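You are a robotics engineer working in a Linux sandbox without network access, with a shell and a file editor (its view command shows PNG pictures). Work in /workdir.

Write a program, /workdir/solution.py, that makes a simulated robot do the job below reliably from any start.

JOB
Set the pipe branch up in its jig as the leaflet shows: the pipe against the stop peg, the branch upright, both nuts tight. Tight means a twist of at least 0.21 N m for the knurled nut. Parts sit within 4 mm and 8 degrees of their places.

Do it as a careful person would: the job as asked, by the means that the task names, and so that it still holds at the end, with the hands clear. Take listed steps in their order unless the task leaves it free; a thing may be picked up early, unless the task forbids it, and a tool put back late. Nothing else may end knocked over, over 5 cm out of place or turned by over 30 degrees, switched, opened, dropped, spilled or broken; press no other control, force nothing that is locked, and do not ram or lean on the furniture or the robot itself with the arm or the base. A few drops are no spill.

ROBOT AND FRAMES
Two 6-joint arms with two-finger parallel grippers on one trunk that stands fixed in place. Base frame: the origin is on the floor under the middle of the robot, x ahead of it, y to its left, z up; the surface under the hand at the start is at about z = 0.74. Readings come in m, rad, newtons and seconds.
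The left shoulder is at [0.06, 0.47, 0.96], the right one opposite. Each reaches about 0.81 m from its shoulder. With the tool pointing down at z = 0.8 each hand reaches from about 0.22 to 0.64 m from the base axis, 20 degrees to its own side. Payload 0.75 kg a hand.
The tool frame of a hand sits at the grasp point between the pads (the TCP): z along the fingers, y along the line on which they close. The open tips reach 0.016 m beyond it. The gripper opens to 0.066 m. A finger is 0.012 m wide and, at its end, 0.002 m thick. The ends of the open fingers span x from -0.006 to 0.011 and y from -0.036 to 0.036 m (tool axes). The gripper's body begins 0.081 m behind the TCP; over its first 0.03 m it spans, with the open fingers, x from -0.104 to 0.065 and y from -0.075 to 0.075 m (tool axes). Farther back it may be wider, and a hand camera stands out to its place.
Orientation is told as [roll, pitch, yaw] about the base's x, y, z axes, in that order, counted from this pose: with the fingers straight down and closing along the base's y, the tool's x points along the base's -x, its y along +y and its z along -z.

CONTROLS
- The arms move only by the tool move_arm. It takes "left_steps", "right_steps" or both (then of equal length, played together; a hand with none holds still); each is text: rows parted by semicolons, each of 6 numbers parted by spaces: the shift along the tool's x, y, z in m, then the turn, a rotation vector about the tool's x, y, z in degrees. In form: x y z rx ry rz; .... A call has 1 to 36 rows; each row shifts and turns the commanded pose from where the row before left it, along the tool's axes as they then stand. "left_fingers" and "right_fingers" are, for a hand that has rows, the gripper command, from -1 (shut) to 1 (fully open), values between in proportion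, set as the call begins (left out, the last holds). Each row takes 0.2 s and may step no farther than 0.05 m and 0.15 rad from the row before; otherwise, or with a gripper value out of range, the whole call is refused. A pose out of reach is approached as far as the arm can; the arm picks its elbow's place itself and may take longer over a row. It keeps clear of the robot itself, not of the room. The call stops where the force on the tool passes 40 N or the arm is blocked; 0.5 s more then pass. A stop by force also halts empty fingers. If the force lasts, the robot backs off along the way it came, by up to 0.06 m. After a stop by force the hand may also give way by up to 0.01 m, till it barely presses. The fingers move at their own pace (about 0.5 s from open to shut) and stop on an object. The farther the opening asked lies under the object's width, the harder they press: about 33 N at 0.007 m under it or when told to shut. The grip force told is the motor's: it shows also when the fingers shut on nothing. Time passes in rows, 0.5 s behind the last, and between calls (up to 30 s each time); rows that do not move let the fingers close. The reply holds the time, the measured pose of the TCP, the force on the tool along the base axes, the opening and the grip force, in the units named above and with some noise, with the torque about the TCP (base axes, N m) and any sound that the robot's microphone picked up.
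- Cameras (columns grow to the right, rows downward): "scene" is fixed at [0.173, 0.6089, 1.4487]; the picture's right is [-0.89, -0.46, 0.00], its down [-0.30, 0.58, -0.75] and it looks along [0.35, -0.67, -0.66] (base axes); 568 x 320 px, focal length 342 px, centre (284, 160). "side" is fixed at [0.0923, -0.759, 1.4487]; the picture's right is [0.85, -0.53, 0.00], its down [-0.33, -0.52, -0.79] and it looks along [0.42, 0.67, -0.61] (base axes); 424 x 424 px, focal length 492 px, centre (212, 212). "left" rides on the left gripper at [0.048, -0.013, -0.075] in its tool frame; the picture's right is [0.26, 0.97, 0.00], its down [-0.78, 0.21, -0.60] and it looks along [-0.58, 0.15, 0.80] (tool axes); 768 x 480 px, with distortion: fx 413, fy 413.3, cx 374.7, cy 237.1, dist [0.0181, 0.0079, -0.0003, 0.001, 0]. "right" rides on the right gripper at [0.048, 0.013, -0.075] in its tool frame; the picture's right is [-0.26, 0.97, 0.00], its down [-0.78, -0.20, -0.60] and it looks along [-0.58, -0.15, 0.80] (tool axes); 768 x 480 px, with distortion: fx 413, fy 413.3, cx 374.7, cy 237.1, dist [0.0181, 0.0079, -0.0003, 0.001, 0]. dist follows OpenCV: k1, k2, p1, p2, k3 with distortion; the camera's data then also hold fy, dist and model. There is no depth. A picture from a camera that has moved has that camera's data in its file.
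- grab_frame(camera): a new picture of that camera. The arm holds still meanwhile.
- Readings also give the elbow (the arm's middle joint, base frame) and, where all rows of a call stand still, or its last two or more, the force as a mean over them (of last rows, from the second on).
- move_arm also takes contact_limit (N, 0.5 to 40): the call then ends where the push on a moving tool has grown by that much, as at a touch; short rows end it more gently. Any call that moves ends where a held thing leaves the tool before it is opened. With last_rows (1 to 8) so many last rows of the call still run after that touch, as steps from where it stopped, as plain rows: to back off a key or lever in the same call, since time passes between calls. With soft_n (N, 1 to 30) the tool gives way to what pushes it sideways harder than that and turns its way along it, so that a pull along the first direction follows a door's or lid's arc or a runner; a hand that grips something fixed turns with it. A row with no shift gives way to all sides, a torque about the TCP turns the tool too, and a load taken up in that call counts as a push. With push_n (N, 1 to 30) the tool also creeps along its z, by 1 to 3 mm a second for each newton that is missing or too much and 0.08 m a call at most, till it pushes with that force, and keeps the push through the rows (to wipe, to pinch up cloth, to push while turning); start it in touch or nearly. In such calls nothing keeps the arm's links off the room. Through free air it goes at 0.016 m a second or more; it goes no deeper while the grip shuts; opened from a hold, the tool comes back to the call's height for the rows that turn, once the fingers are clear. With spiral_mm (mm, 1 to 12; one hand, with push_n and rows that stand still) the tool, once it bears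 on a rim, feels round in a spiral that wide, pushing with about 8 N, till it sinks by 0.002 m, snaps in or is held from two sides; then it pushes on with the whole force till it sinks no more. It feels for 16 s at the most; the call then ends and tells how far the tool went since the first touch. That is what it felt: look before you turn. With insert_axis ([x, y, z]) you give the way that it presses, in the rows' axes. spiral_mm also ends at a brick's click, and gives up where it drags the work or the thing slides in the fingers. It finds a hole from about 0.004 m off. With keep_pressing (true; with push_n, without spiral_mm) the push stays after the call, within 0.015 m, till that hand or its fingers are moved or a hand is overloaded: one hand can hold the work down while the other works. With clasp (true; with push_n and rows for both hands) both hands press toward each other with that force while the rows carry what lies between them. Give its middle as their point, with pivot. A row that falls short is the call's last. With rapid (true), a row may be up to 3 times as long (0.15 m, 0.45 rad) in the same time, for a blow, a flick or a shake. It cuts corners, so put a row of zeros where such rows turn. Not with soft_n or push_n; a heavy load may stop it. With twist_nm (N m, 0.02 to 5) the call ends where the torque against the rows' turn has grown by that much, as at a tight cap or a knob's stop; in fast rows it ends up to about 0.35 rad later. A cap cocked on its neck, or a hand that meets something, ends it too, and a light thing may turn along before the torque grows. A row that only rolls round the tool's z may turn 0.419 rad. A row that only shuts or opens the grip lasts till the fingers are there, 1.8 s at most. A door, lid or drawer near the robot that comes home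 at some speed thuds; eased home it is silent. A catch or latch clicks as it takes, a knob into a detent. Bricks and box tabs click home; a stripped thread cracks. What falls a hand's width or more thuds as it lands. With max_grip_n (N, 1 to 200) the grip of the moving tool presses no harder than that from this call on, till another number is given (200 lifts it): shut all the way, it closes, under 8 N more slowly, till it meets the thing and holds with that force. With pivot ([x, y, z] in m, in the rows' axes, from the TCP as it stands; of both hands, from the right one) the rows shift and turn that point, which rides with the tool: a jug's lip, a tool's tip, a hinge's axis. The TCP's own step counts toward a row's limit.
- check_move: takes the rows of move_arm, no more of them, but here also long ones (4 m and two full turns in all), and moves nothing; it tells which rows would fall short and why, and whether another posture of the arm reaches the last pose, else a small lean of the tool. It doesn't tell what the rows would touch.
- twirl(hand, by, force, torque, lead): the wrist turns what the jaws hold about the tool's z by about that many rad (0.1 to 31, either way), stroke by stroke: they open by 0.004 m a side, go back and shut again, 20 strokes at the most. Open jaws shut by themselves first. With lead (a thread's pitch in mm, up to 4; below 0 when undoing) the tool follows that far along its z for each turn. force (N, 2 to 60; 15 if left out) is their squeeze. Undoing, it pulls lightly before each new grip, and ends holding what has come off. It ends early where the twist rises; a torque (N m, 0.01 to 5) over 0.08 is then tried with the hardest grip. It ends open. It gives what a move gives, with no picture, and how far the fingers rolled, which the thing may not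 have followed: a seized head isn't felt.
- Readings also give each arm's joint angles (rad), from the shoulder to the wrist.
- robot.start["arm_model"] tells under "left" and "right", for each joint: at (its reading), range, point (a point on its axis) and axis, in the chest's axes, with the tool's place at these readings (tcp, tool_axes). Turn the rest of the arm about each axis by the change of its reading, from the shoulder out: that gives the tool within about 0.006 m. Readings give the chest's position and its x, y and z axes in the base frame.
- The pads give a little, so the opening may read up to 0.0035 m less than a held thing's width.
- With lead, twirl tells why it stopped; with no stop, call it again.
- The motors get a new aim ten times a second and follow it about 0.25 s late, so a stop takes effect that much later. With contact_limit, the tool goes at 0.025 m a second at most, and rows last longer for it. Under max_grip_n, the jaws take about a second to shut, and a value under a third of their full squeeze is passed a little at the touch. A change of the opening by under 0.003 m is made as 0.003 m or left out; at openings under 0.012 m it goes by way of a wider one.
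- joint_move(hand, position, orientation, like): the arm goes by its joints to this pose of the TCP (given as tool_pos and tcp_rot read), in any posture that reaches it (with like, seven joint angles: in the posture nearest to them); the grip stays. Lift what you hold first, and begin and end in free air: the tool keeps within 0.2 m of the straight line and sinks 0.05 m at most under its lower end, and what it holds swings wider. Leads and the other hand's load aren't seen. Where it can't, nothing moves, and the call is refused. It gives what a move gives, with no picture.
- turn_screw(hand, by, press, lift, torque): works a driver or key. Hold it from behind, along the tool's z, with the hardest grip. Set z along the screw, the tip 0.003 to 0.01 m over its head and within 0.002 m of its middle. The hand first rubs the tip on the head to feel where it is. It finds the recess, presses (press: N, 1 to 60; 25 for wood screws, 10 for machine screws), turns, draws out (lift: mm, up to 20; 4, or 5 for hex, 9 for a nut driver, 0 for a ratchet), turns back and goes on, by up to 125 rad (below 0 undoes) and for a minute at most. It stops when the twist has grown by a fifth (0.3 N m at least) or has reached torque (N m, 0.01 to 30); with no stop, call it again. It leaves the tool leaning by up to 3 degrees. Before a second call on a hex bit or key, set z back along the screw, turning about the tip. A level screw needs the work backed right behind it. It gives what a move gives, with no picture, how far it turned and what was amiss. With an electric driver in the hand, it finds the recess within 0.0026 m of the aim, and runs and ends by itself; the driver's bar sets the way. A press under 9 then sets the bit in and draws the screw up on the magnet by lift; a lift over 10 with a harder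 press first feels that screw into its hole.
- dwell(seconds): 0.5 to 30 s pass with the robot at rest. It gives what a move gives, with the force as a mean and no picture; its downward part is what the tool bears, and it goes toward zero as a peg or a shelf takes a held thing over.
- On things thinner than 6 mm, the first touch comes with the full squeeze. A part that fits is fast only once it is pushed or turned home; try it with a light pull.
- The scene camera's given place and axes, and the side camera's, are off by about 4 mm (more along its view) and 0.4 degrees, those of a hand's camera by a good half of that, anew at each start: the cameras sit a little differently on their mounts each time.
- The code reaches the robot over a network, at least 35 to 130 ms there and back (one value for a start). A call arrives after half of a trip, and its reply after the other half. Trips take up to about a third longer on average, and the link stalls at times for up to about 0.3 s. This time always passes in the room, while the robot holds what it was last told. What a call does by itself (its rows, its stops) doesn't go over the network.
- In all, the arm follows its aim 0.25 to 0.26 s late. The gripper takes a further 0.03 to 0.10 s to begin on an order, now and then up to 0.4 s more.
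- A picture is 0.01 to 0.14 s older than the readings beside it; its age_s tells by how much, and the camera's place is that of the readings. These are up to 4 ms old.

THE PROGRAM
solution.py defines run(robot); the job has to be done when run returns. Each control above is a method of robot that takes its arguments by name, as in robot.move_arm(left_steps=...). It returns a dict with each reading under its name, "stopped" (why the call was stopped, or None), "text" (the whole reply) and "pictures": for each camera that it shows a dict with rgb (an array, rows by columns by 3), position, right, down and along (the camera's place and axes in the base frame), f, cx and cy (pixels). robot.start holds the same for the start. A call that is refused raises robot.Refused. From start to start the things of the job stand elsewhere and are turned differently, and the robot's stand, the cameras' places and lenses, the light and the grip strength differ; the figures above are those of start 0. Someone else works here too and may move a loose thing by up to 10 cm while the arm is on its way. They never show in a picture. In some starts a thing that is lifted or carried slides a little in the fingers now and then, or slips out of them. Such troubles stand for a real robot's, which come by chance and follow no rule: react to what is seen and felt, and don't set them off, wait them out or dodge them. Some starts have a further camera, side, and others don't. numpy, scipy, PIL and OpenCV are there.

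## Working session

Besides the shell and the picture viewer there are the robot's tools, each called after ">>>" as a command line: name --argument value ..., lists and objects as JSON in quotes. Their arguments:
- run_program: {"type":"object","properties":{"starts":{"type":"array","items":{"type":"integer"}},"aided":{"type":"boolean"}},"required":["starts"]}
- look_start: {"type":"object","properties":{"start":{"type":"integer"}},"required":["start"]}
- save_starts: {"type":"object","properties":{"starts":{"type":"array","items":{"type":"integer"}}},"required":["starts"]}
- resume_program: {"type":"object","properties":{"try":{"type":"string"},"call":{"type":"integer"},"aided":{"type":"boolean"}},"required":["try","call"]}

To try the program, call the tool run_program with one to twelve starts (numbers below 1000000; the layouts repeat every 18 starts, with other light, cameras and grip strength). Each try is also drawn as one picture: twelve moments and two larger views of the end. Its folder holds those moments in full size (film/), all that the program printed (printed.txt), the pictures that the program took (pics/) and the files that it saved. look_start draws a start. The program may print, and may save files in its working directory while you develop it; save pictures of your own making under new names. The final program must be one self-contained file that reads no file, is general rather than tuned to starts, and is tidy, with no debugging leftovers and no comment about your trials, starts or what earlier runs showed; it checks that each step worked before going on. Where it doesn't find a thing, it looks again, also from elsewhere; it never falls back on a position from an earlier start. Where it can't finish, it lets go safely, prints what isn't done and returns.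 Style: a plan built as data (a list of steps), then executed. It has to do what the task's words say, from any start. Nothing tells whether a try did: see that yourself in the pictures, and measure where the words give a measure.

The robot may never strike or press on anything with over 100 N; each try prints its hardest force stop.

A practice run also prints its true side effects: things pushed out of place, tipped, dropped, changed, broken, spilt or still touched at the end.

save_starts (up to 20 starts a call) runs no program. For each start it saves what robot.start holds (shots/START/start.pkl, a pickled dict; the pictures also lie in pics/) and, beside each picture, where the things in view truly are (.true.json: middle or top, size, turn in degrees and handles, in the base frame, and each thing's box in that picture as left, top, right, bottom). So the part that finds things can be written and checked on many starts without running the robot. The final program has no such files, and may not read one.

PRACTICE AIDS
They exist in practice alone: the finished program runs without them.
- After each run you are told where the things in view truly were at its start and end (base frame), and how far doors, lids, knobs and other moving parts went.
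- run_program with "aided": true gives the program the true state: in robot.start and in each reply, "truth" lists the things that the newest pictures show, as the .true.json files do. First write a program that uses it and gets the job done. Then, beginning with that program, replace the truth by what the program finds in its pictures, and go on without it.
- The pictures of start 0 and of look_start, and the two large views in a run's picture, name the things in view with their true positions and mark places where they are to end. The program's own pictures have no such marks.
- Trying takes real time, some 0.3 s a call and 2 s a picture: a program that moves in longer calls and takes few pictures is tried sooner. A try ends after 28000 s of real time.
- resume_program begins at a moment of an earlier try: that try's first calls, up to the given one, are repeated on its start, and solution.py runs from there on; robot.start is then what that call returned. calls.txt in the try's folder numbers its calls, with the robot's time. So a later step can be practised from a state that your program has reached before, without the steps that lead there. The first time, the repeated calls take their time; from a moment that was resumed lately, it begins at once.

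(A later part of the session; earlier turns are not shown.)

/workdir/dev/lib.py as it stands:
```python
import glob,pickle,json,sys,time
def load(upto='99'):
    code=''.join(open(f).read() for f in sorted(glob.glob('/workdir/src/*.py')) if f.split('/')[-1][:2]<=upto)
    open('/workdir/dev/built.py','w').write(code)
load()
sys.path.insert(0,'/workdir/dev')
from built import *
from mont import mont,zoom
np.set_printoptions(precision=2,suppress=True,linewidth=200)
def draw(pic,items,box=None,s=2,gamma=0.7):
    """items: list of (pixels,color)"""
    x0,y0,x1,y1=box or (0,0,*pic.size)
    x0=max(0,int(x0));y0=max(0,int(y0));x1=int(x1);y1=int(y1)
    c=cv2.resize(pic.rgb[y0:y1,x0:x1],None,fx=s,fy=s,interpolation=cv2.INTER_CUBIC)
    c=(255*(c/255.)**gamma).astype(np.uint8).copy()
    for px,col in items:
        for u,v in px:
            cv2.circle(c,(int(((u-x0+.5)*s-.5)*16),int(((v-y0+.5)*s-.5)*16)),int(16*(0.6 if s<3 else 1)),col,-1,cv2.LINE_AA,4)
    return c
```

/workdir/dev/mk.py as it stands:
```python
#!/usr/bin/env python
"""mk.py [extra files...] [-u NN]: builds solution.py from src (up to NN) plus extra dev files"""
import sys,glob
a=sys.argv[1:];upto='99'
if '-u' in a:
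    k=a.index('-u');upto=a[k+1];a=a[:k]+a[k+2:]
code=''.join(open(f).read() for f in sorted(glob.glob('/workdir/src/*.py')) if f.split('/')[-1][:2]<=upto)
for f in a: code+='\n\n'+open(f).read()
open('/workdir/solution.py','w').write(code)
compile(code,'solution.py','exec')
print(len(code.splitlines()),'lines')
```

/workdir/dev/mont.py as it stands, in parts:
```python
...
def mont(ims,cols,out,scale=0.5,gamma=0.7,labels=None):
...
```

>>> run_program --starts '[0,1,2,3,4,5,6,7,8,9,10,11]' --aided true

```text
start 0: the program ran to its end; ended at 48 s after 40 calls; force stops 0; side effects: none; picture: runs/013_start0/film.png
truly, at the start (base frame, m): vee block middle [0.588, -0.186, 0.757], turned 160.0 degrees; clamp strap middle [0.525, -0.308, 0.745], turned -27.0 degrees; vee block middle [0.603, -0.404, 0.757], turned 170.0 degrees; clamp strap middle [0.289, -0.27, 0.745], turned -141.0 degrees; drilled pipe middle [0.507, -0.358, 0.771], turned -85.0 degrees; stop peg middle [0.59, 0.288, 0.771], turned -12.0 degrees; branch saddle middle [0.39, -0.118, 0.755], turned -84.0 degrees; short branch pipe middle [0.623, 0.05, 0.77], turned -110.0 degrees; pipe flange middle [0.494, 0.18, 0.749], turned -118.0 degrees; knurled nut middle [0.41, 0.182, 0.748], turned -35.0 degrees; knurled nut middle [0.389, 0.272, 0.748], turned 98.0 degrees
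truly, at the end (base frame, m): vee block middle [0.588, -0.186, 0.757], turned 160.0 degrees; clamp strap middle [0.525, -0.308, 0.745], turned -27.0 degrees; vee block middle [0.603, -0.404, 0.757], turned 170.0 degrees; clamp strap middle [0.289, -0.27, 0.745], turned -141.0 degrees; drilled pipe middle [0.507, -0.358, 0.771], turned -85.0 degrees; stop peg middle [0.59, 0.288, 0.771], turned -12.0 degrees; branch saddle middle [0.39, -0.118, 0.755], turned -84.0 degrees; short branch pipe middle [0.623, 0.05, 0.77], turned -110.0 degrees; pipe flange middle [0.494, 0.18, 0.749], turned -118.0 degrees; knurled nut middle [0.41, 0.182, 0.748], turned -35.0 degrees; knurled nut middle [0.389, 0.272, 0.748], turned 98.0 degrees; square tube leg middle [0.465, 0.44, 0.795], turned -90.0 degrees; short apron middle [0.52, 0.514, 0.769], turned 0.0 degrees; cross rib middle [0.52, 0.548, 0.769], turned 0.0 degrees; square tube leg middle [0.555, 0.44, 0.795], turned -90.0 degrees; scrap tray middle [0.481, -0.6, 0.754], turned -90.0 degrees

start 1: the program ran to its end; ended at 51 s after 40 calls; force stops 0; side effects: none; picture: runs/013_start1/film.png
truly, at the start (base frame, m): vee block middle [0.551, -0.249, 0.757], turned -87.0 degrees; clamp strap middle [0.745, -0.355, 0.745], turned 107.0 degrees; vee block middle [0.617, -0.298, 0.757], turned -93.0 degrees; clamp strap middle [0.409, -0.233, 0.745], turned 43.0 degrees; drilled pipe middle [0.528, -0.395, 0.764], turned 177.0 degrees; stop peg middle [0.584, 0.23, 0.771], turned 8.0 degrees; branch saddle middle [0.375, -0.091, 0.755], turned 123.0 degrees; short branch pipe middle [0.639, 0.135, 0.77], turned 176.0 degrees; pipe flange middle [0.716, 0.25, 0.749], turned -57.0 degrees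; knurled nut middle [0.418, 0.072, 0.748], turned -117.0 degrees; knurled nut middle [0.328, 0.083, 0.748], turned -126.0 degrees
truly, at the end (base frame, m): vee block middle [0.551, -0.249, 0.757], turned -87.0 degrees; clamp strap middle [0.745, -0.355, 0.745], turned 107.0 degrees; vee block middle [0.617, -0.298, 0.757], turned -93.0 degrees; clamp strap middle [0.409, -0.233, 0.745], turned 43.0 degrees; drilled pipe middle [0.528, -0.395, 0.764], turned 177.0 degrees; stop peg middle [0.584, 0.23, 0.771], turned 8.0 degrees; branch saddle middle [0.375, -0.091, 0.755], turned 123.0 degrees; short branch pipe middle [0.639, 0.135, 0.77], turned 176.0 degrees; pipe flange middle [0.716, 0.25, 0.749], turned -57.0 degrees; knurled nut middle [0.418, 0.072, 0.748], turned -117.0 degrees; knurled nut middle [0.328, 0.083, 0.748], turned -126.0 degrees; square tube leg middle [0.515, 0.44, 0.795], turned -90.0 degrees; square tube leg middle [0.395, 0.745, 0.795], turned -90.0 degrees

start 2: the program ran to its end; ended at 49 s after 40 calls; force stops 0; side effects: none; picture: runs/013_start2/film.png
truly, at the start (base frame, m): vee block middle [0.392, -0.4, 0.757], turned 162.0 degrees; clamp strap middle [0.427, -0.316, 0.745], turned -91.0 degrees; vee block middle [0.566, -0.351, 0.757], turned 152.0 degrees; clamp strap middle [0.576, -0.238, 0.745], turned 92.0 degrees; drilled pipe middle [0.486, -0.325, 0.774], turned -90.0 degrees; stop peg middle [0.608, 0.263, 0.771], turned -173.0 degrees; branch saddle middle [0.409, 0.002, 0.755], turned -28.0 degrees; short branch pipe middle [0.678, 0.207, 0.77], turned 10.0 degrees; pipe flange middle [0.331, 0.214, 0.749], turned 2.0 degrees; knurled nut middle [0.552, 0.238, 0.748],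 turned 58.0 degrees; knurled nut middle [0.58, 0.338, 0.748], turned 41.0 degrees
truly, at the end (base frame, m): vee block middle [0.392, -0.4, 0.757], turned 162.0 degrees; clamp strap middle [0.427, -0.316, 0.745], turned -91.0 degrees; vee block middle [0.566, -0.351, 0.757], turned 152.0 degrees; clamp strap middle [0.576, -0.238, 0.745], turned 92.0 degrees; drilled pipe middle [0.486, -0.325, 0.774], turned -90.0 degrees; stop peg middle [0.608, 0.263, 0.771], turned -173.0 degrees; branch saddle middle [0.409, 0.002, 0.755], turned -28.0 degrees; short branch pipe middle [0.678, 0.207, 0.77], turned 10.0 degrees; pipe flange middle [0.331, 0.214, 0.749], turned 2.0 degrees; knurled nut middle [0.552, 0.238, 0.748], turned 58.0 degrees; knurled nut middle [0.58, 0.338, 0.748], turned 41.0 degrees; square tube leg middle [0.515, 0.49, 0.795], turned -90.0 degrees

start 3: the program ran to its end; ended at 50 s after 40 calls; force stops 0; side effects: none; picture: runs/013_start3/film.png
truly, at the start (base frame, m): vee block middle [0.376, -0.185, 0.757], turned -84.0 degrees; clamp strap middle [0.345, -0.061, 0.745], turned -152.0 degrees; vee block middle [0.688, -0.276, 0.757], turned -105.0 degrees; clamp strap middle [0.549, -0.205, 0.745], turned -116.0 degrees; drilled pipe middle [0.486, -0.325, 0.774], turned -90.0 degrees; stop peg middle [0.589, 0.177, 0.771], turned 38.0 degrees; branch saddle middle [0.67, 0.157, 0.755], turned 113.0 degrees; short branch pipe middle [0.537, 0.222, 0.77], turned 113.0 degrees; pipe flange middle [0.394, 0.072, 0.749], turned -162.0 degrees; knurled nut middle [0.335, 0.191, 0.748], turned 147.0 degrees; knurled nut middle [0.546, 0.297, 0.748], turned 138.0 degrees
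truly, at the end (base frame, m): vee block middle [0.376, -0.185, 0.757], turned -84.0 degrees; clamp strap middle [0.345, -0.061, 0.745], turned -152.0 degrees; vee block middle [0.688, -0.276, 0.757], turned -105.0 degrees; clamp strap middle [0.549, -0.205, 0.745], turned -116.0 degrees; drilled pipe middle [0.486, -0.325, 0.774], turned -90.0 degrees; stop peg middle [0.589, 0.177, 0.771], turned 38.0 degrees; branch saddle middle [0.67, 0.157, 0.755], turned 113.0 degrees; short branch pipe middle [0.537, 0.222, 0.77], turned 113.0 degrees; pipe flange middle [0.394, 0.072, 0.749], turned -162.0 degrees; knurled nut middle [0.335, 0.191, 0.748], turned 147.0 degrees; knurled nut middle [0.546, 0.297, 0.748], turned 138.0 degrees; square tube leg middle [0.515, 0.49, 0.795], turned -90.0 degrees; scrap tray middle [0.531, -0.55, 0.754], turned -90.0 degrees

start 4: the program ran to its end; ended at 49 s after 40 calls; force stops 0; side effects: none; picture: runs/013_start4/film.png
truly, at the start (base frame, m): vee block middle [0.721, -0.332, 0.757], turned 16.0 degrees; clamp strap middle [0.715, -0.442, 0.745], turned 7.0 degrees; vee block middle [0.583, -0.326, 0.757], turned -111.0 degrees; clamp strap middle [0.65, -0.156, 0.745], turned -6.0 degrees; drilled pipe middle [0.399, -0.197, 0.761], turned -94.0 degrees; stop peg middle [0.582, 0.249, 0.771], turned 114.0 degrees; branch saddle middle [0.52, 0.267, 0.755], turned -113.0 degrees; short branch pipe middle [0.647, 0.13, 0.77], turned 41.0 degrees; pipe flange middle [0.369, 0.103, 0.749], turned -81.0 degrees; knurled nut middle [0.578, 0.314, 0.748], turned 175.0 degrees; knurled nut middle [0.348, 0.286, 0.748], turned -87.0 degrees; scrap tray middle [0.531, -0.5, 0.754], turned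 -90.0 degrees
truly, at the end (base frame, m): vee block middle [0.721, -0.332, 0.757], turned 16.0 degrees; clamp strap middle [0.715, -0.442, 0.745], turned 7.0 degrees; vee block middle [0.583, -0.326, 0.757], turned -111.0 degrees; clamp strap middle [0.65, -0.156, 0.745], turned -6.0 degrees; drilled pipe middle [0.399, -0.197, 0.761], turned -94.0 degrees; stop peg middle [0.582, 0.249, 0.771], turned 114.0 degrees; branch saddle middle [0.52, 0.267, 0.755], turned -113.0 degrees; short branch pipe middle [0.647, 0.13, 0.77], turned 41.0 degrees; pipe flange middle [0.369, 0.103, 0.749], turned -81.0 degrees; knurled nut middle [0.578, 0.314, 0.748], turned 175.0 degrees; knurled nut middle [0.348, 0.286, 0.748], turned -87.0 degrees; square tube leg middle [0.515, 0.54, 0.795], turned -90.0 degrees; scrap tray middle [0.531, -0.5, 0.754], turned -90.0 degrees

start 5: the program ran to its end; ended at 50 s after 40 calls; force stops 0; side effects: none; picture: runs/013_start5/film.png
truly, at the start (base frame, m): vee block middle [0.32, 0.022, 0.757], turned -1.0 degrees; clamp strap middle [0.714, -0.251, 0.745], turned -94.0 degrees; vee block middle [0.405, 0.036, 0.757], turned 174.0 degrees; clamp strap middle [0.555, -0.311, 0.745], turned 27.0 degrees; drilled pipe middle [0.459, -0.285, 0.767], turned -10.0 degrees; stop peg middle [0.641, 0.269, 0.771], turned 131.0 degrees; branch saddle middle [0.313, 0.221, 0.755], turned 92.0 degrees; short branch pipe middle [0.546, 0.273, 0.77], turned 128.0 degrees; pipe flange middle [0.472, 0.383, 0.749], turned 149.0 degrees; knurled nut middle [0.407, 0.176, 0.748], turned -159.0 degrees; knurled nut middle [0.597, 0.27, 0.748], turned 94.0 degrees; square tube leg middle [0.515, 0.54, 0.795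], turned -90.0 degrees; square tube leg middle [0.605, 0.54, 0.795], turned -90.0 degrees
truly, at the end (base frame, m): vee block middle [0.32, 0.022, 0.757], turned -1.0 degrees; clamp strap middle [0.714, -0.251, 0.745], turned -94.0 degrees; vee block middle [0.405, 0.036, 0.757], turned 174.0 degrees; clamp strap middle [0.555, -0.311, 0.745], turned 27.0 degrees; drilled pipe middle [0.459, -0.285, 0.767], turned -10.0 degrees; stop peg middle [0.641, 0.269, 0.771], turned 131.0 degrees; branch saddle middle [0.313, 0.221, 0.755], turned 92.0 degrees; short branch pipe middle [0.546, 0.273, 0.77], turned 128.0 degrees; pipe flange middle [0.472, 0.383, 0.749], turned 149.0 degrees; knurled nut middle [0.407, 0.176, 0.748], turned -159.0 degrees; knurled nut middle [0.597, 0.27, 0.748], turned 94.0 degrees; square tube leg middle [0.515, 0.54, 0.795], turned -90.0 degrees; scrap tray middle [0.531, -0.5, 0.754], turned -90.0 degrees

start 6: the program ran to its end; ended at 48 s after 40 calls; force stops 0; side effects: none; picture: runs/013_start6/film.png
truly, at the start (base frame, m): vee block middle [0.424, -0.202, 0.757], turned -101.0 degrees; clamp strap middle [0.667, -0.277, 0.745], turned 60.0 degrees; vee block middle [0.398, -0.052, 0.757], turned 118.0 degrees; clamp strap middle [0.616, -0.361, 0.745], turned 68.0 degrees; drilled pipe middle [0.44, -0.422, 0.762], turned 91.0 degrees; stop peg middle [0.556, 0.192, 0.771], turned -25.0 degrees; branch saddle middle [0.654, 0.151, 0.755], turned -167.0 degrees; short branch pipe middle [0.495, 0.227, 0.77], turned 47.0 degrees; pipe flange middle [0.398, 0.078, 0.749], turned 82.0 degrees; knurled nut middle [0.329, 0.047, 0.748], turned 135.0 degrees; knurled nut middle [0.52, 0.316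, 0.748], turned 11.0 degrees
truly, at the end (base frame, m): vee block middle [0.424, -0.202, 0.757], turned -101.0 degrees; clamp strap middle [0.667, -0.277, 0.745], turned 60.0 degrees; vee block middle [0.398, -0.052, 0.757], turned 118.0 degrees; clamp strap middle [0.616, -0.361, 0.745], turned 68.0 degrees; drilled pipe middle [0.44, -0.422, 0.762], turned 91.0 degrees; stop peg middle [0.556, 0.192, 0.771], turned -25.0 degrees; branch saddle middle [0.654, 0.151, 0.755], turned -167.0 degrees; short branch pipe middle [0.495, 0.227, 0.77], turned 47.0 degrees; pipe flange middle [0.398, 0.078, 0.749], turned 82.0 degrees; knurled nut middle [0.329, 0.047, 0.748], turned 135.0 degrees; knurled nut middle [0.52, 0.316, 0.748], turned 11.0 degrees; square tube leg middle [0.515, 0.49, 0.795], turned -90.0 degrees

start 7: the program ran to its end; ended at 48 s after 40 calls; force stops 0; side effects: none; picture: runs/013_start7/film.png
truly, at the start (base frame, m): vee block middle [0.338, -0.061, 0.757], turned 12.0 degrees; clamp strap middle [0.517, -0.352, 0.745], turned 87.0 degrees; vee block middle [0.587, -0.27, 0.757], turned 18.0 degrees; clamp strap middle [0.346, -0.4, 0.745], turned 89.0 degrees; drilled pipe middle [0.434, -0.427, 0.767], turned 173.0 degrees; stop peg middle [0.505, 0.195, 0.771], turned 85.0 degrees; branch saddle middle [0.601, 0.098, 0.755], turned 156.0 degrees; short branch pipe middle [0.59, -0.003, 0.77], turned 105.0 degrees; pipe flange middle [0.695, 0.186, 0.749], turned -71.0 degrees; knurled nut middle [0.26, 0.009, 0.748], turned 145.0 degrees; knurled nut middle [0.344, 0.257, 0.748], turned -133.0 degrees; square tube leg middle [0.345, 0.745, 0.795], turned -90.0 degrees; square tube leg middle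 [0.345, 0.835, 0.795], turned -90.0 degrees; cross rib middle [0.52, 0.616, 0.769], turned 0.0 degrees; short apron middle [0.52, 0.582, 0.769], turned 0.0 degrees; cross rib middle [0.52, 0.548, 0.769], turned 0.0 degrees
truly, at the end (base frame, m): vee block middle [0.338, -0.061, 0.757], turned 12.0 degrees; clamp strap middle [0.517, -0.352, 0.745], turned 87.0 degrees; vee block middle [0.587, -0.27, 0.757], turned 18.0 degrees; clamp strap middle [0.346, -0.4, 0.745], turned 89.0 degrees; drilled pipe middle [0.434, -0.427, 0.767], turned 173.0 degrees; stop peg middle [0.505, 0.195, 0.771], turned 85.0 degrees; branch saddle middle [0.601, 0.098, 0.755], turned 156.0 degrees; short branch pipe middle [0.59, -0.003, 0.77], turned 105.0 degrees; pipe flange middle [0.695, 0.186, 0.749], turned -71.0 degrees; knurled nut middle [0.26, 0.009, 0.748], turned 145.0 degrees; knurled nut middle [0.344, 0.257, 0.748], turned -133.0 degrees; square tube leg middle [0.465, 0.44, 0.795], turned -90.0 degrees; square tube leg middle [0.345, 0.745, 0.795], turned -90.0 degrees; short apron middle [0.52, 0.514, 0.769], turned 0.0 degrees; cross rib middle [0.52, 0.548, 0.769], turned 0.0 degrees; square tube leg middle [0.555, 0.44, 0.795], turned -90.0 degrees

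start 8: the program ran to its end; ended at 49 s after 40 calls; force stops 0; side effects: none; picture: runs/013_start8/film.png
truly, at the start (base frame, m): vee block middle [0.682, -0.307, 0.757], turned -173.0 degrees; clamp strap middle [0.341, -0.168, 0.745], turned -88.0 degrees; vee block middle [0.348, -0.049, 0.757], turned 145.0 degrees; clamp strap middle [0.755, -0.335, 0.745], turned -5.0 degrees; drilled pipe middle [0.495, -0.364, 0.764], turned 19.0 degrees; stop peg middle [0.546, 0.215, 0.771], turned -43.0 degrees; branch saddle middle [0.397, 0.226, 0.755], turned -29.0 degrees; short branch pipe middle [0.505, 0.281, 0.77], turned 56.0 degrees; pipe flange middle [0.575, 0.373, 0.749], turned 116.0 degrees; knurled nut middle [0.327, 0.066, 0.748], turned -97.0 degrees; knurled nut middle [0.49, 0.36, 0.748], turned 43.0 degrees
truly, at the end (base frame, m): vee block middle [0.682, -0.307, 0.757], turned -173.0 degrees; clamp strap middle [0.341, -0.168, 0.745], turned -88.0 degrees; vee block middle [0.348, -0.049, 0.757], turned 145.0 degrees; clamp strap middle [0.755, -0.335, 0.745], turned -5.0 degrees; drilled pipe middle [0.495, -0.364, 0.764], turned 19.0 degrees; stop peg middle [0.546, 0.215, 0.771], turned -43.0 degrees; branch saddle middle [0.397, 0.226, 0.755], turned -29.0 degrees; short branch pipe middle [0.505, 0.281, 0.77], turned 56.0 degrees; pipe flange middle [0.575, 0.373, 0.749], turned 116.0 degrees; knurled nut middle [0.327, 0.066, 0.748], turned -97.0 degrees; knurled nut middle [0.49, 0.36, 0.748], turned 43.0 degrees; square tube leg middle [0.515, 0.49, 0.795], turned -90.0 degrees

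start 9: the program ran to its end; ended at 51 s after 40 calls; force stops 0; side effects: none; picture: runs/013_start9/film.png
truly, at the start (base frame, m): vee block middle [0.712, -0.378, 0.757], turned 95.0 degrees; clamp strap middle [0.395, -0.147, 0.745], turned -71.0 degrees; vee block middle [0.398, -0.288, 0.757], turned -173.0 degrees; clamp strap middle [0.571, -0.259, 0.745], turned 93.0 degrees; drilled pipe middle [0.486, -0.325, 0.774], turned -90.0 degrees; stop peg middle [0.581, 0.216, 0.771], turned 95.0 degrees; branch saddle middle [0.356, 0.016, 0.755], turned -130.0 degrees; short branch pipe middle [0.475, 0.269, 0.77], turned -104.0 degrees; pipe flange middle [0.382, 0.273, 0.749], turned -68.0 degrees; knurled nut middle [0.414, 0.102, 0.748], turned 143.0 degrees; knurled nut middle [0.534, 0.364, 0.748], turned -65.0 degrees
truly, at the end (base frame, m): vee block middle [0.712, -0.378, 0.757], turned 95.0 degrees; clamp strap middle [0.395, -0.147, 0.745], turned -71.0 degrees; vee block middle [0.398, -0.288, 0.757], turned -173.0 degrees; clamp strap middle [0.571, -0.259, 0.745], turned 93.0 degrees; drilled pipe middle [0.486, -0.325, 0.774], turned -90.0 degrees; stop peg middle [0.581, 0.216, 0.771], turned 95.0 degrees; branch saddle middle [0.356, 0.016, 0.755], turned -130.0 degrees; short branch pipe middle [0.475, 0.269, 0.77], turned -104.0 degrees; pipe flange middle [0.382, 0.273, 0.749], turned -68.0 degrees; knurled nut middle [0.414, 0.102, 0.748], turned 143.0 degrees; knurled nut middle [0.534, 0.364, 0.748], turned -65.0 degrees; square tube leg middle [0.515, 0.49, 0.795], turned -90.0 degrees

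start 10: the program ran to its end; ended at 49 s after 40 calls; force stops 0; side effects: none; picture: runs/013_start10/film.png
truly, at the start (base frame, m): vee block middle [0.33, -0.11, 0.757], turned 53.0 degrees; clamp strap middle [0.669, -0.294, 0.745], turned -170.0 degrees; vee block middle [0.304, -0.32, 0.757], turned -170.0 degrees; clamp strap middle [0.57, -0.449, 0.745], turned -101.0 degrees; drilled pipe middle [0.58, -0.35, 0.767], turned -87.0 degrees; stop peg middle [0.582, 0.258, 0.771], turned -36.0 degrees; branch saddle middle [0.317, 0.269, 0.755], turned -109.0 degrees; short branch pipe middle [0.656, 0.162, 0.77], turned 156.0 degrees; pipe flange middle [0.479, 0.257, 0.749], turned 33.0 degrees; knurled nut middle [0.343, 0.065, 0.748], turned 130.0 degrees; knurled nut middle [0.519, 0.36, 0.748], turned 132.0 degrees
truly, at the end (base frame, m): vee block middle [0.33, -0.11, 0.757], turned 53.0 degrees; clamp strap middle [0.669, -0.294, 0.745], turned -170.0 degrees; vee block middle [0.304, -0.32, 0.757], turned -170.0 degrees; clamp strap middle [0.57, -0.449, 0.745], turned -101.0 degrees; drilled pipe middle [0.58, -0.35, 0.767], turned -87.0 degrees; stop peg middle [0.582, 0.258, 0.771], turned -36.0 degrees; branch saddle middle [0.317, 0.269, 0.755], turned -109.0 degrees; short branch pipe middle [0.656, 0.162, 0.77], turned 156.0 degrees; pipe flange middle [0.479, 0.257, 0.749], turned 33.0 degrees; knurled nut middle [0.343, 0.065, 0.748], turned 130.0 degrees; knurled nut middle [0.519, 0.36, 0.748], turned 132.0 degrees; square tube leg middle [0.515, 0.49, 0.795], turned -90.0 degrees

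start 11: the program ran to its end; ended at 51 s after 40 calls; force stops 0; side effects: none; picture: runs/013_start11/film.png
truly, at the start (base frame, m): vee block middle [0.547, -0.273, 0.757], turned 6.0 degrees; clamp strap middle [0.423, -0.17, 0.745], turned -14.0 degrees; vee block middle [0.675, -0.334, 0.757], turned -58.0 degrees; clamp strap middle [0.653, -0.423, 0.745], turned -85.0 degrees; drilled pipe middle [0.456, -0.375, 0.764], turned -170.0 degrees; stop peg middle [0.577, 0.24, 0.771], turned -172.0 degrees; branch saddle middle [0.503, 0.334, 0.755], turned -140.0 degrees; short branch pipe middle [0.519, 0.179, 0.77], turned -177.0 degrees; pipe flange middle [0.387, 0.078, 0.749], turned -151.0 degrees; knurled nut middle [0.33, 0.161, 0.748], turned -159.0 degrees; knurled nut middle [0.34, 0.29, 0.748], turned 35.0 degrees
truly, at the end (base frame, m): vee block middle [0.547, -0.273, 0.757], turned 6.0 degrees; clamp strap middle [0.423, -0.17, 0.745], turned -14.0 degrees; vee block middle [0.675, -0.334, 0.757], turned -58.0 degrees; clamp strap middle [0.653, -0.423, 0.745], turned -85.0 degrees; drilled pipe middle [0.456, -0.375, 0.764], turned -170.0 degrees; stop peg middle [0.577, 0.24, 0.771], turned -172.0 degrees; branch saddle middle [0.503, 0.334, 0.755], turned -140.0 degrees; short branch pipe middle [0.519, 0.179, 0.77], turned -177.0 degrees; pipe flange middle [0.387, 0.078, 0.749], turned -151.0 degrees; knurled nut middle [0.33, 0.161, 0.748], turned -159.0 degrees; knurled nut middle [0.34, 0.29, 0.748], turned 35.0 degrees; square tube leg middle [0.515, 0.49, 0.795], turned -90.0 degrees
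```

>>> run_program --starts '[12,13,14,15,16,17]' --aided true

```text
start 12: the program ran to its end; ended at 48 s after 40 calls; force stops 0; side effects: none; picture: runs/014_start12/film.png
truly, at the start (base frame, m): vee block middle [0.311, -0.097, 0.757], turned 140.0 degrees; clamp strap middle [0.281, -0.233, 0.745], turned 179.0 degrees; vee block middle [0.692, -0.461, 0.757], turned 95.0 degrees; clamp strap middle [0.574, -0.384, 0.745], turned -110.0 degrees; drilled pipe middle [0.529, -0.316, 0.763], turned 176.0 degrees; stop peg middle [0.479, 0.249, 0.771], turned 95.0 degrees; branch saddle middle [0.705, 0.272, 0.755], turned 18.0 degrees; short branch pipe middle [0.527, 0.203, 0.77], turned -25.0 degrees; pipe flange middle [0.468, 0.317, 0.749], turned 35.0 degrees; knurled nut middle [0.362, 0.162, 0.748], turned 105.0 degrees; knurled nut middle [0.382, 0.269, 0.748], turned 178.0 degrees
truly, at the end (base frame, m): vee block middle [0.311, -0.097, 0.757], turned 140.0 degrees; clamp strap middle [0.281, -0.233, 0.745], turned 179.0 degrees; vee block middle [0.692, -0.461, 0.757], turned 95.0 degrees; clamp strap middle [0.574, -0.384, 0.745], turned -110.0 degrees; drilled pipe middle [0.529, -0.316, 0.763], turned 176.0 degrees; stop peg middle [0.479, 0.249, 0.771], turned 95.0 degrees; branch saddle middle [0.705, 0.272, 0.755], turned 18.0 degrees; short branch pipe middle [0.527, 0.203, 0.77], turned -25.0 degrees; pipe flange middle [0.468, 0.317, 0.749], turned 35.0 degrees; knurled nut middle [0.362, 0.162, 0.748], turned 105.0 degrees; knurled nut middle [0.382, 0.269, 0.748], turned 178.0 degrees; square tube leg middle [0.465, 0.49, 0.795], turned -90.0 degrees; scrap tray middle [0.481, -0.55, 0.754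], turned -90.0 degrees; square tube leg middle [0.555, 0.49, 0.795], turned -90.0 degrees; short apron middle [0.52, 0.564, 0.769], turned 0.0 degrees; cross rib middle [0.52, 0.598, 0.769], turned 0.0 degrees

start 13: the program ran to its end; ended at 52 s after 40 calls; force stops 0; side effects: none; picture: runs/014_start13/film.png
truly, at the start (base frame, m): vee block middle [0.361, -0.013, 0.757], turned 133.0 degrees; clamp strap middle [0.504, -0.282, 0.745], turned 68.0 degrees; vee block middle [0.624, -0.329, 0.757], turned -80.0 degrees; clamp strap middle [0.592, -0.489, 0.745], turned -80.0 degrees; drilled pipe middle [0.386, -0.332, 0.761], turned 89.0 degrees; stop peg middle [0.661, 0.295, 0.771], turned 53.0 degrees; branch saddle middle [0.559, 0.308, 0.755], turned -80.0 degrees; short branch pipe middle [0.545, 0.149, 0.77], turned 33.0 degrees; pipe flange middle [0.333, 0.21, 0.749], turned 139.0 degrees; knurled nut middle [0.334, 0.104, 0.748], turned 44.0 degrees; knurled nut middle [0.476, 0.249, 0.748], turned -106.0 degrees; square tube leg middle [0.345, 0.745, 0.795], turned -90.0 degrees; square tube leg middle [0.345, 0.835, 0.795], turned -90.0 degrees; cross rib middle [0.52, 0.616, 0.769], turned 0.0 degrees; short apron middle [0.52, 0.582, 0.769], turned 0.0 degrees; cross rib middle [0.52, 0.548, 0.769], turned 0.0 degrees
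truly, at the end (base frame, m): vee block middle [0.361, -0.013, 0.757], turned 133.0 degrees; clamp strap middle [0.504, -0.282, 0.745], turned 68.0 degrees; vee block middle [0.624, -0.329, 0.757], turned -80.0 degrees; clamp strap middle [0.592, -0.489, 0.745], turned -80.0 degrees; drilled pipe middle [0.386, -0.332, 0.761], turned 89.0 degrees; stop peg middle [0.661, 0.295, 0.771], turned 53.0 degrees; branch saddle middle [0.559, 0.308, 0.755], turned -80.0 degrees; short branch pipe middle [0.545, 0.149, 0.77], turned 33.0 degrees; pipe flange middle [0.333, 0.21, 0.749], turned 139.0 degrees; knurled nut middle [0.334, 0.104, 0.748], turned 44.0 degrees; knurled nut middle [0.476, 0.249, 0.748], turned -106.0 degrees; square tube leg middle [0.465, 0.44, 0.795], turned -90.0 degrees; square tube leg middle [0.345, 0.745, 0.795], turned -90.0 degrees; short apron middle [0.52, 0.514, 0.769], turned 0.0 degrees; square tube leg middle [0.555, 0.44, 0.795], turned -90.0 degrees; cross rib middle [0.52, 0.548, 0.769], turned 0.0 degrees

start 14: the program ran to its end; ended at 51 s after 40 calls; force stops 0; side effects: none; picture: runs/014_start14/film.png
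truly, at the start (base frame, m): vee block middle [0.578, -0.235, 0.757], turned -64.0 degrees; clamp strap middle [0.618, -0.372, 0.745], turned -120.0 degrees; vee block middle [0.346, -0.206, 0.757], turned 138.0 degrees; clamp strap middle [0.482, -0.295, 0.745], turned -147.0 degrees; drilled pipe middle [0.517, -0.387, 0.768], turned 22.0 degrees; stop peg middle [0.572, 0.158, 0.771], turned -7.0 degrees; branch saddle middle [0.631, 0.291, 0.755], turned -57.0 degrees; short branch pipe middle [0.625, 0.078, 0.77], turned -18.0 degrees; pipe flange middle [0.324, -0.079, 0.749], turned 73.0 degrees; knurled nut middle [0.436, 0.195, 0.748], turned -63.0 degrees; knurled nut middle [0.495, 0.23, 0.748], turned 36.0 degrees
truly, at the end (base frame, m): vee block middle [0.578, -0.235, 0.757], turned -64.0 degrees; clamp strap middle [0.618, -0.372, 0.745], turned -120.0 degrees; vee block middle [0.346, -0.206, 0.757], turned 138.0 degrees; clamp strap middle [0.482, -0.295, 0.745], turned -147.0 degrees; drilled pipe middle [0.517, -0.387, 0.768], turned 22.0 degrees; stop peg middle [0.572, 0.158, 0.771], turned -7.0 degrees; branch saddle middle [0.631, 0.291, 0.755], turned -57.0 degrees; short branch pipe middle [0.625, 0.078, 0.77], turned -18.0 degrees; pipe flange middle [0.324, -0.079, 0.749], turned 73.0 degrees; knurled nut middle [0.436, 0.195, 0.748], turned -63.0 degrees; knurled nut middle [0.495, 0.23, 0.748], turned 36.0 degrees; square tube leg middle [0.465, 0.44, 0.795], turned -90.0 degrees; square tube leg middle [0.345, 0.745, 0.795], turned -90.0 degrees; short apron middle [0.52, 0.514, 0.769], turned 0.0 degrees; cross rib middle [0.52, 0.548, 0.769], turned 0.0 degrees; square tube leg middle [0.555, 0.44, 0.795], turned -90.0 degrees

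start 15: the program ran to its end; ended at 48 s after 40 calls; force stops 0; side effects: none; picture: runs/014_start15/film.png
truly, at the start (base frame, m): vee block middle [0.552, -0.401, 0.757], turned -147.0 degrees; clamp strap middle [0.268, -0.361, 0.745], turned -40.0 degrees; vee block middle [0.593, -0.265, 0.757], turned 162.0 degrees; clamp strap middle [0.635, -0.471, 0.745], turned 168.0 degrees; drilled pipe middle [0.348, -0.403, 0.761], turned 77.0 degrees; stop peg middle [0.507, 0.086, 0.771], turned 106.0 degrees; branch saddle middle [0.339, -0.11, 0.755], turned -175.0 degrees; short branch pipe middle [0.451, 0.086, 0.77], turned -36.0 degrees; pipe flange middle [0.481, 0.165, 0.749], turned 142.0 degrees; knurled nut middle [0.267, -0.006, 0.748], turned -132.0 degrees; knurled nut middle [0.402, 0.134, 0.748], turned -101.0 degrees; square tube leg middle [0.465, 0.39, 0.795], turned -90.0 degrees; scrap tray middle [0.481, -0.65, 0.754], turned -90.0 degrees; square tube leg middle [0.555, 0.39, 0.795], turned -90.0 degrees
truly, at the end (base frame, m): vee block middle [0.552, -0.401, 0.757], turned -147.0 degrees; clamp strap middle [0.268, -0.361, 0.745], turned -40.0 degrees; vee block middle [0.593, -0.265, 0.757], turned 162.0 degrees; clamp strap middle [0.635, -0.471, 0.745], turned 168.0 degrees; drilled pipe middle [0.348, -0.403, 0.761], turned 77.0 degrees; stop peg middle [0.507, 0.086, 0.771], turned 106.0 degrees; branch saddle middle [0.339, -0.11, 0.755], turned -175.0 degrees; short branch pipe middle [0.451, 0.086, 0.77], turned -36.0 degrees; pipe flange middle [0.481, 0.165, 0.749], turned 142.0 degrees; knurled nut middle [0.267, -0.006, 0.748], turned -132.0 degrees; knurled nut middle [0.402, 0.134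, 0.748], turned -101.0 degrees; square tube leg middle [0.465, 0.39, 0.795], turned -90.0 degrees; square tube leg middle [0.555, 0.39, 0.795], turned -90.0 degrees

start 16: the program ran to its end; ended at 50 s after 40 calls; force stops 0; side effects: none; picture: runs/014_start16/film.png
truly, at the start (base frame, m): vee block middle [0.346, -0.153, 0.757], turned 176.0 degrees; clamp strap middle [0.303, -0.359, 0.745], turned -28.0 degrees; vee block middle [0.494, -0.385, 0.757], turned -5.0 degrees; clamp strap middle [0.421, -0.244, 0.745], turned 70.0 degrees; drilled pipe middle [0.436, -0.375, 0.774], turned -90.0 degrees; stop peg middle [0.688, 0.295, 0.771], turned -173.0 degrees; branch saddle middle [0.605, 0.086, 0.755], turned -14.0 degrees; short branch pipe middle [0.437, 0.13, 0.77], turned -129.0 degrees; pipe flange middle [0.285, 0.209, 0.749], turned -32.0 degrees; knurled nut middle [0.473, 0.217, 0.748], turned -17.0 degrees; knurled nut middle [0.526, 0.279, 0.748], turned 89.0 degrees; square tube leg middle [0.465, 0.44, 0.795], turned -90.0 degrees; square tube leg middle [0.555, 0.44, 0.795], turned -90.0 degrees
truly, at the end (base frame, m): vee block middle [0.346, -0.153, 0.757], turned 176.0 degrees; clamp strap middle [0.303, -0.359, 0.745], turned -28.0 degrees; vee block middle [0.494, -0.385, 0.757], turned -5.0 degrees; clamp strap middle [0.421, -0.244, 0.745], turned 70.0 degrees; drilled pipe middle [0.436, -0.375, 0.774], turned -90.0 degrees; stop peg middle [0.688, 0.295, 0.771], turned -173.0 degrees; branch saddle middle [0.605, 0.086, 0.755], turned -14.0 degrees; short branch pipe middle [0.437, 0.13, 0.77], turned -129.0 degrees; pipe flange middle [0.285, 0.209, 0.749], turned -32.0 degrees; knurled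 nut middle [0.473, 0.217, 0.748], turned -17.0 degrees; knurled nut middle [0.526, 0.279, 0.748], turned 89.0 degrees; square tube leg middle [0.465, 0.44, 0.795], turned -90.0 degrees; square tube leg middle [0.345, 0.745, 0.795], turned -90.0 degrees; short apron middle [0.52, 0.514, 0.769], turned 0.0 degrees; cross rib middle [0.52, 0.548, 0.769], turned 0.0 degrees; square tube leg middle [0.555, 0.44, 0.795], turned -90.0 degrees

start 17: the program ran to its end; ended at 51 s after 40 calls; force stops 0; side effects: none; picture: runs/014_start17/film.png
truly, at the start (base frame, m): vee block middle [0.325, -0.047, 0.757], turned 164.0 degrees; clamp strap middle [0.574, -0.338, 0.745], turned 15.0 degrees; vee block middle [0.523, -0.166, 0.757], turned -76.0 degrees; clamp strap middle [0.308, -0.2, 0.745], turned 135.0 degrees; drilled pipe middle [0.437, -0.244, 0.764], turned 0.0 degrees; stop peg middle [0.617, 0.385, 0.771], turned -80.0 degrees; branch saddle middle [0.356, 0.297, 0.755], turned 98.0 degrees; short branch pipe middle [0.517, 0.258, 0.77], turned 67.0 degrees; pipe flange middle [0.5, 0.326, 0.749], turned -173.0 degrees; knurled nut middle [0.356, 0.161, 0.748], turned -9.0 degrees; knurled nut middle [0.457, 0.249, 0.748], turned -104.0 degrees
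truly, at the end (base frame, m): vee block middle [0.325, -0.047, 0.757], turned 164.0 degrees; clamp strap middle [0.574, -0.338, 0.745], turned 15.0 degrees; vee block middle [0.523, -0.166, 0.757], turned -76.0 degrees; clamp strap middle [0.308, -0.2, 0.745], turned 135.0 degrees; drilled pipe middle [0.437, -0.244, 0.764], turned 0.0 degrees; stop peg middle [0.617, 0.385, 0.771], turned -80.0 degrees; branch saddle middle [0.356, 0.297, 0.755], turned 98.0 degrees; short branch pipe middle [0.517, 0.258, 0.77], turned 67.0 degrees; pipe flange middle [0.5, 0.326, 0.749], turned -173.0 degrees; knurled nut middle [0.356, 0.161, 0.748], turned -9.0 degrees; knurled nut middle [0.457, 0.249, 0.748], turned -104.0 degrees; square tube leg middle [0.465, 0.54, 0.795], turned -90.0 degrees; scrap tray middle [0.481, -0.5, 0.754], turned -90.0 degrees; square tube leg middle [0.555, 0.54, 0.795], turned -90.0 degrees; short apron middle [0.52, 0.614, 0.769], turned 0.0 degrees
```

```bash
cd /workdir
cat > dev/sv.py <<'E'
from lib import *
def slog(n): return pickle.load(open(f'/workdir/runs/{"013" if n<12 else "014"}_start{n}/log.pkl','rb'))
def sstart(n): return pickle.load(open(f'/workdir/shots/{n}/start.pkl','rb'))
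def truths(n):
    out={}
    for l in slog(n):
        for t in l[3] or []: out[(t['name'],tuple(t['centre']))]=t
    return list(out.values())
E
export OMP_NUM_THREADS=1; cd dev; python - <<'E'
from sv import *
L=slog(1);print(type(L[0][3]),L[0][3][:1])
ims=[]
for n in (1,5,10,12):
    L=slog(n); ims+=[L[k][2]['rgb'] for k in (2,5,8,9)]
mont(ims,4,'../v/a.png',0.5,1.0)
E
```

```text
<class 'list'> [{'name': 'vee block', 'centre': [0.551, -0.249, 0.757], 'size': [0.024, 0.092, 0.034], 'yaw': -87.0, 'tilt': 0, 'foot_top_z': [0.74, 0.774]}]
```

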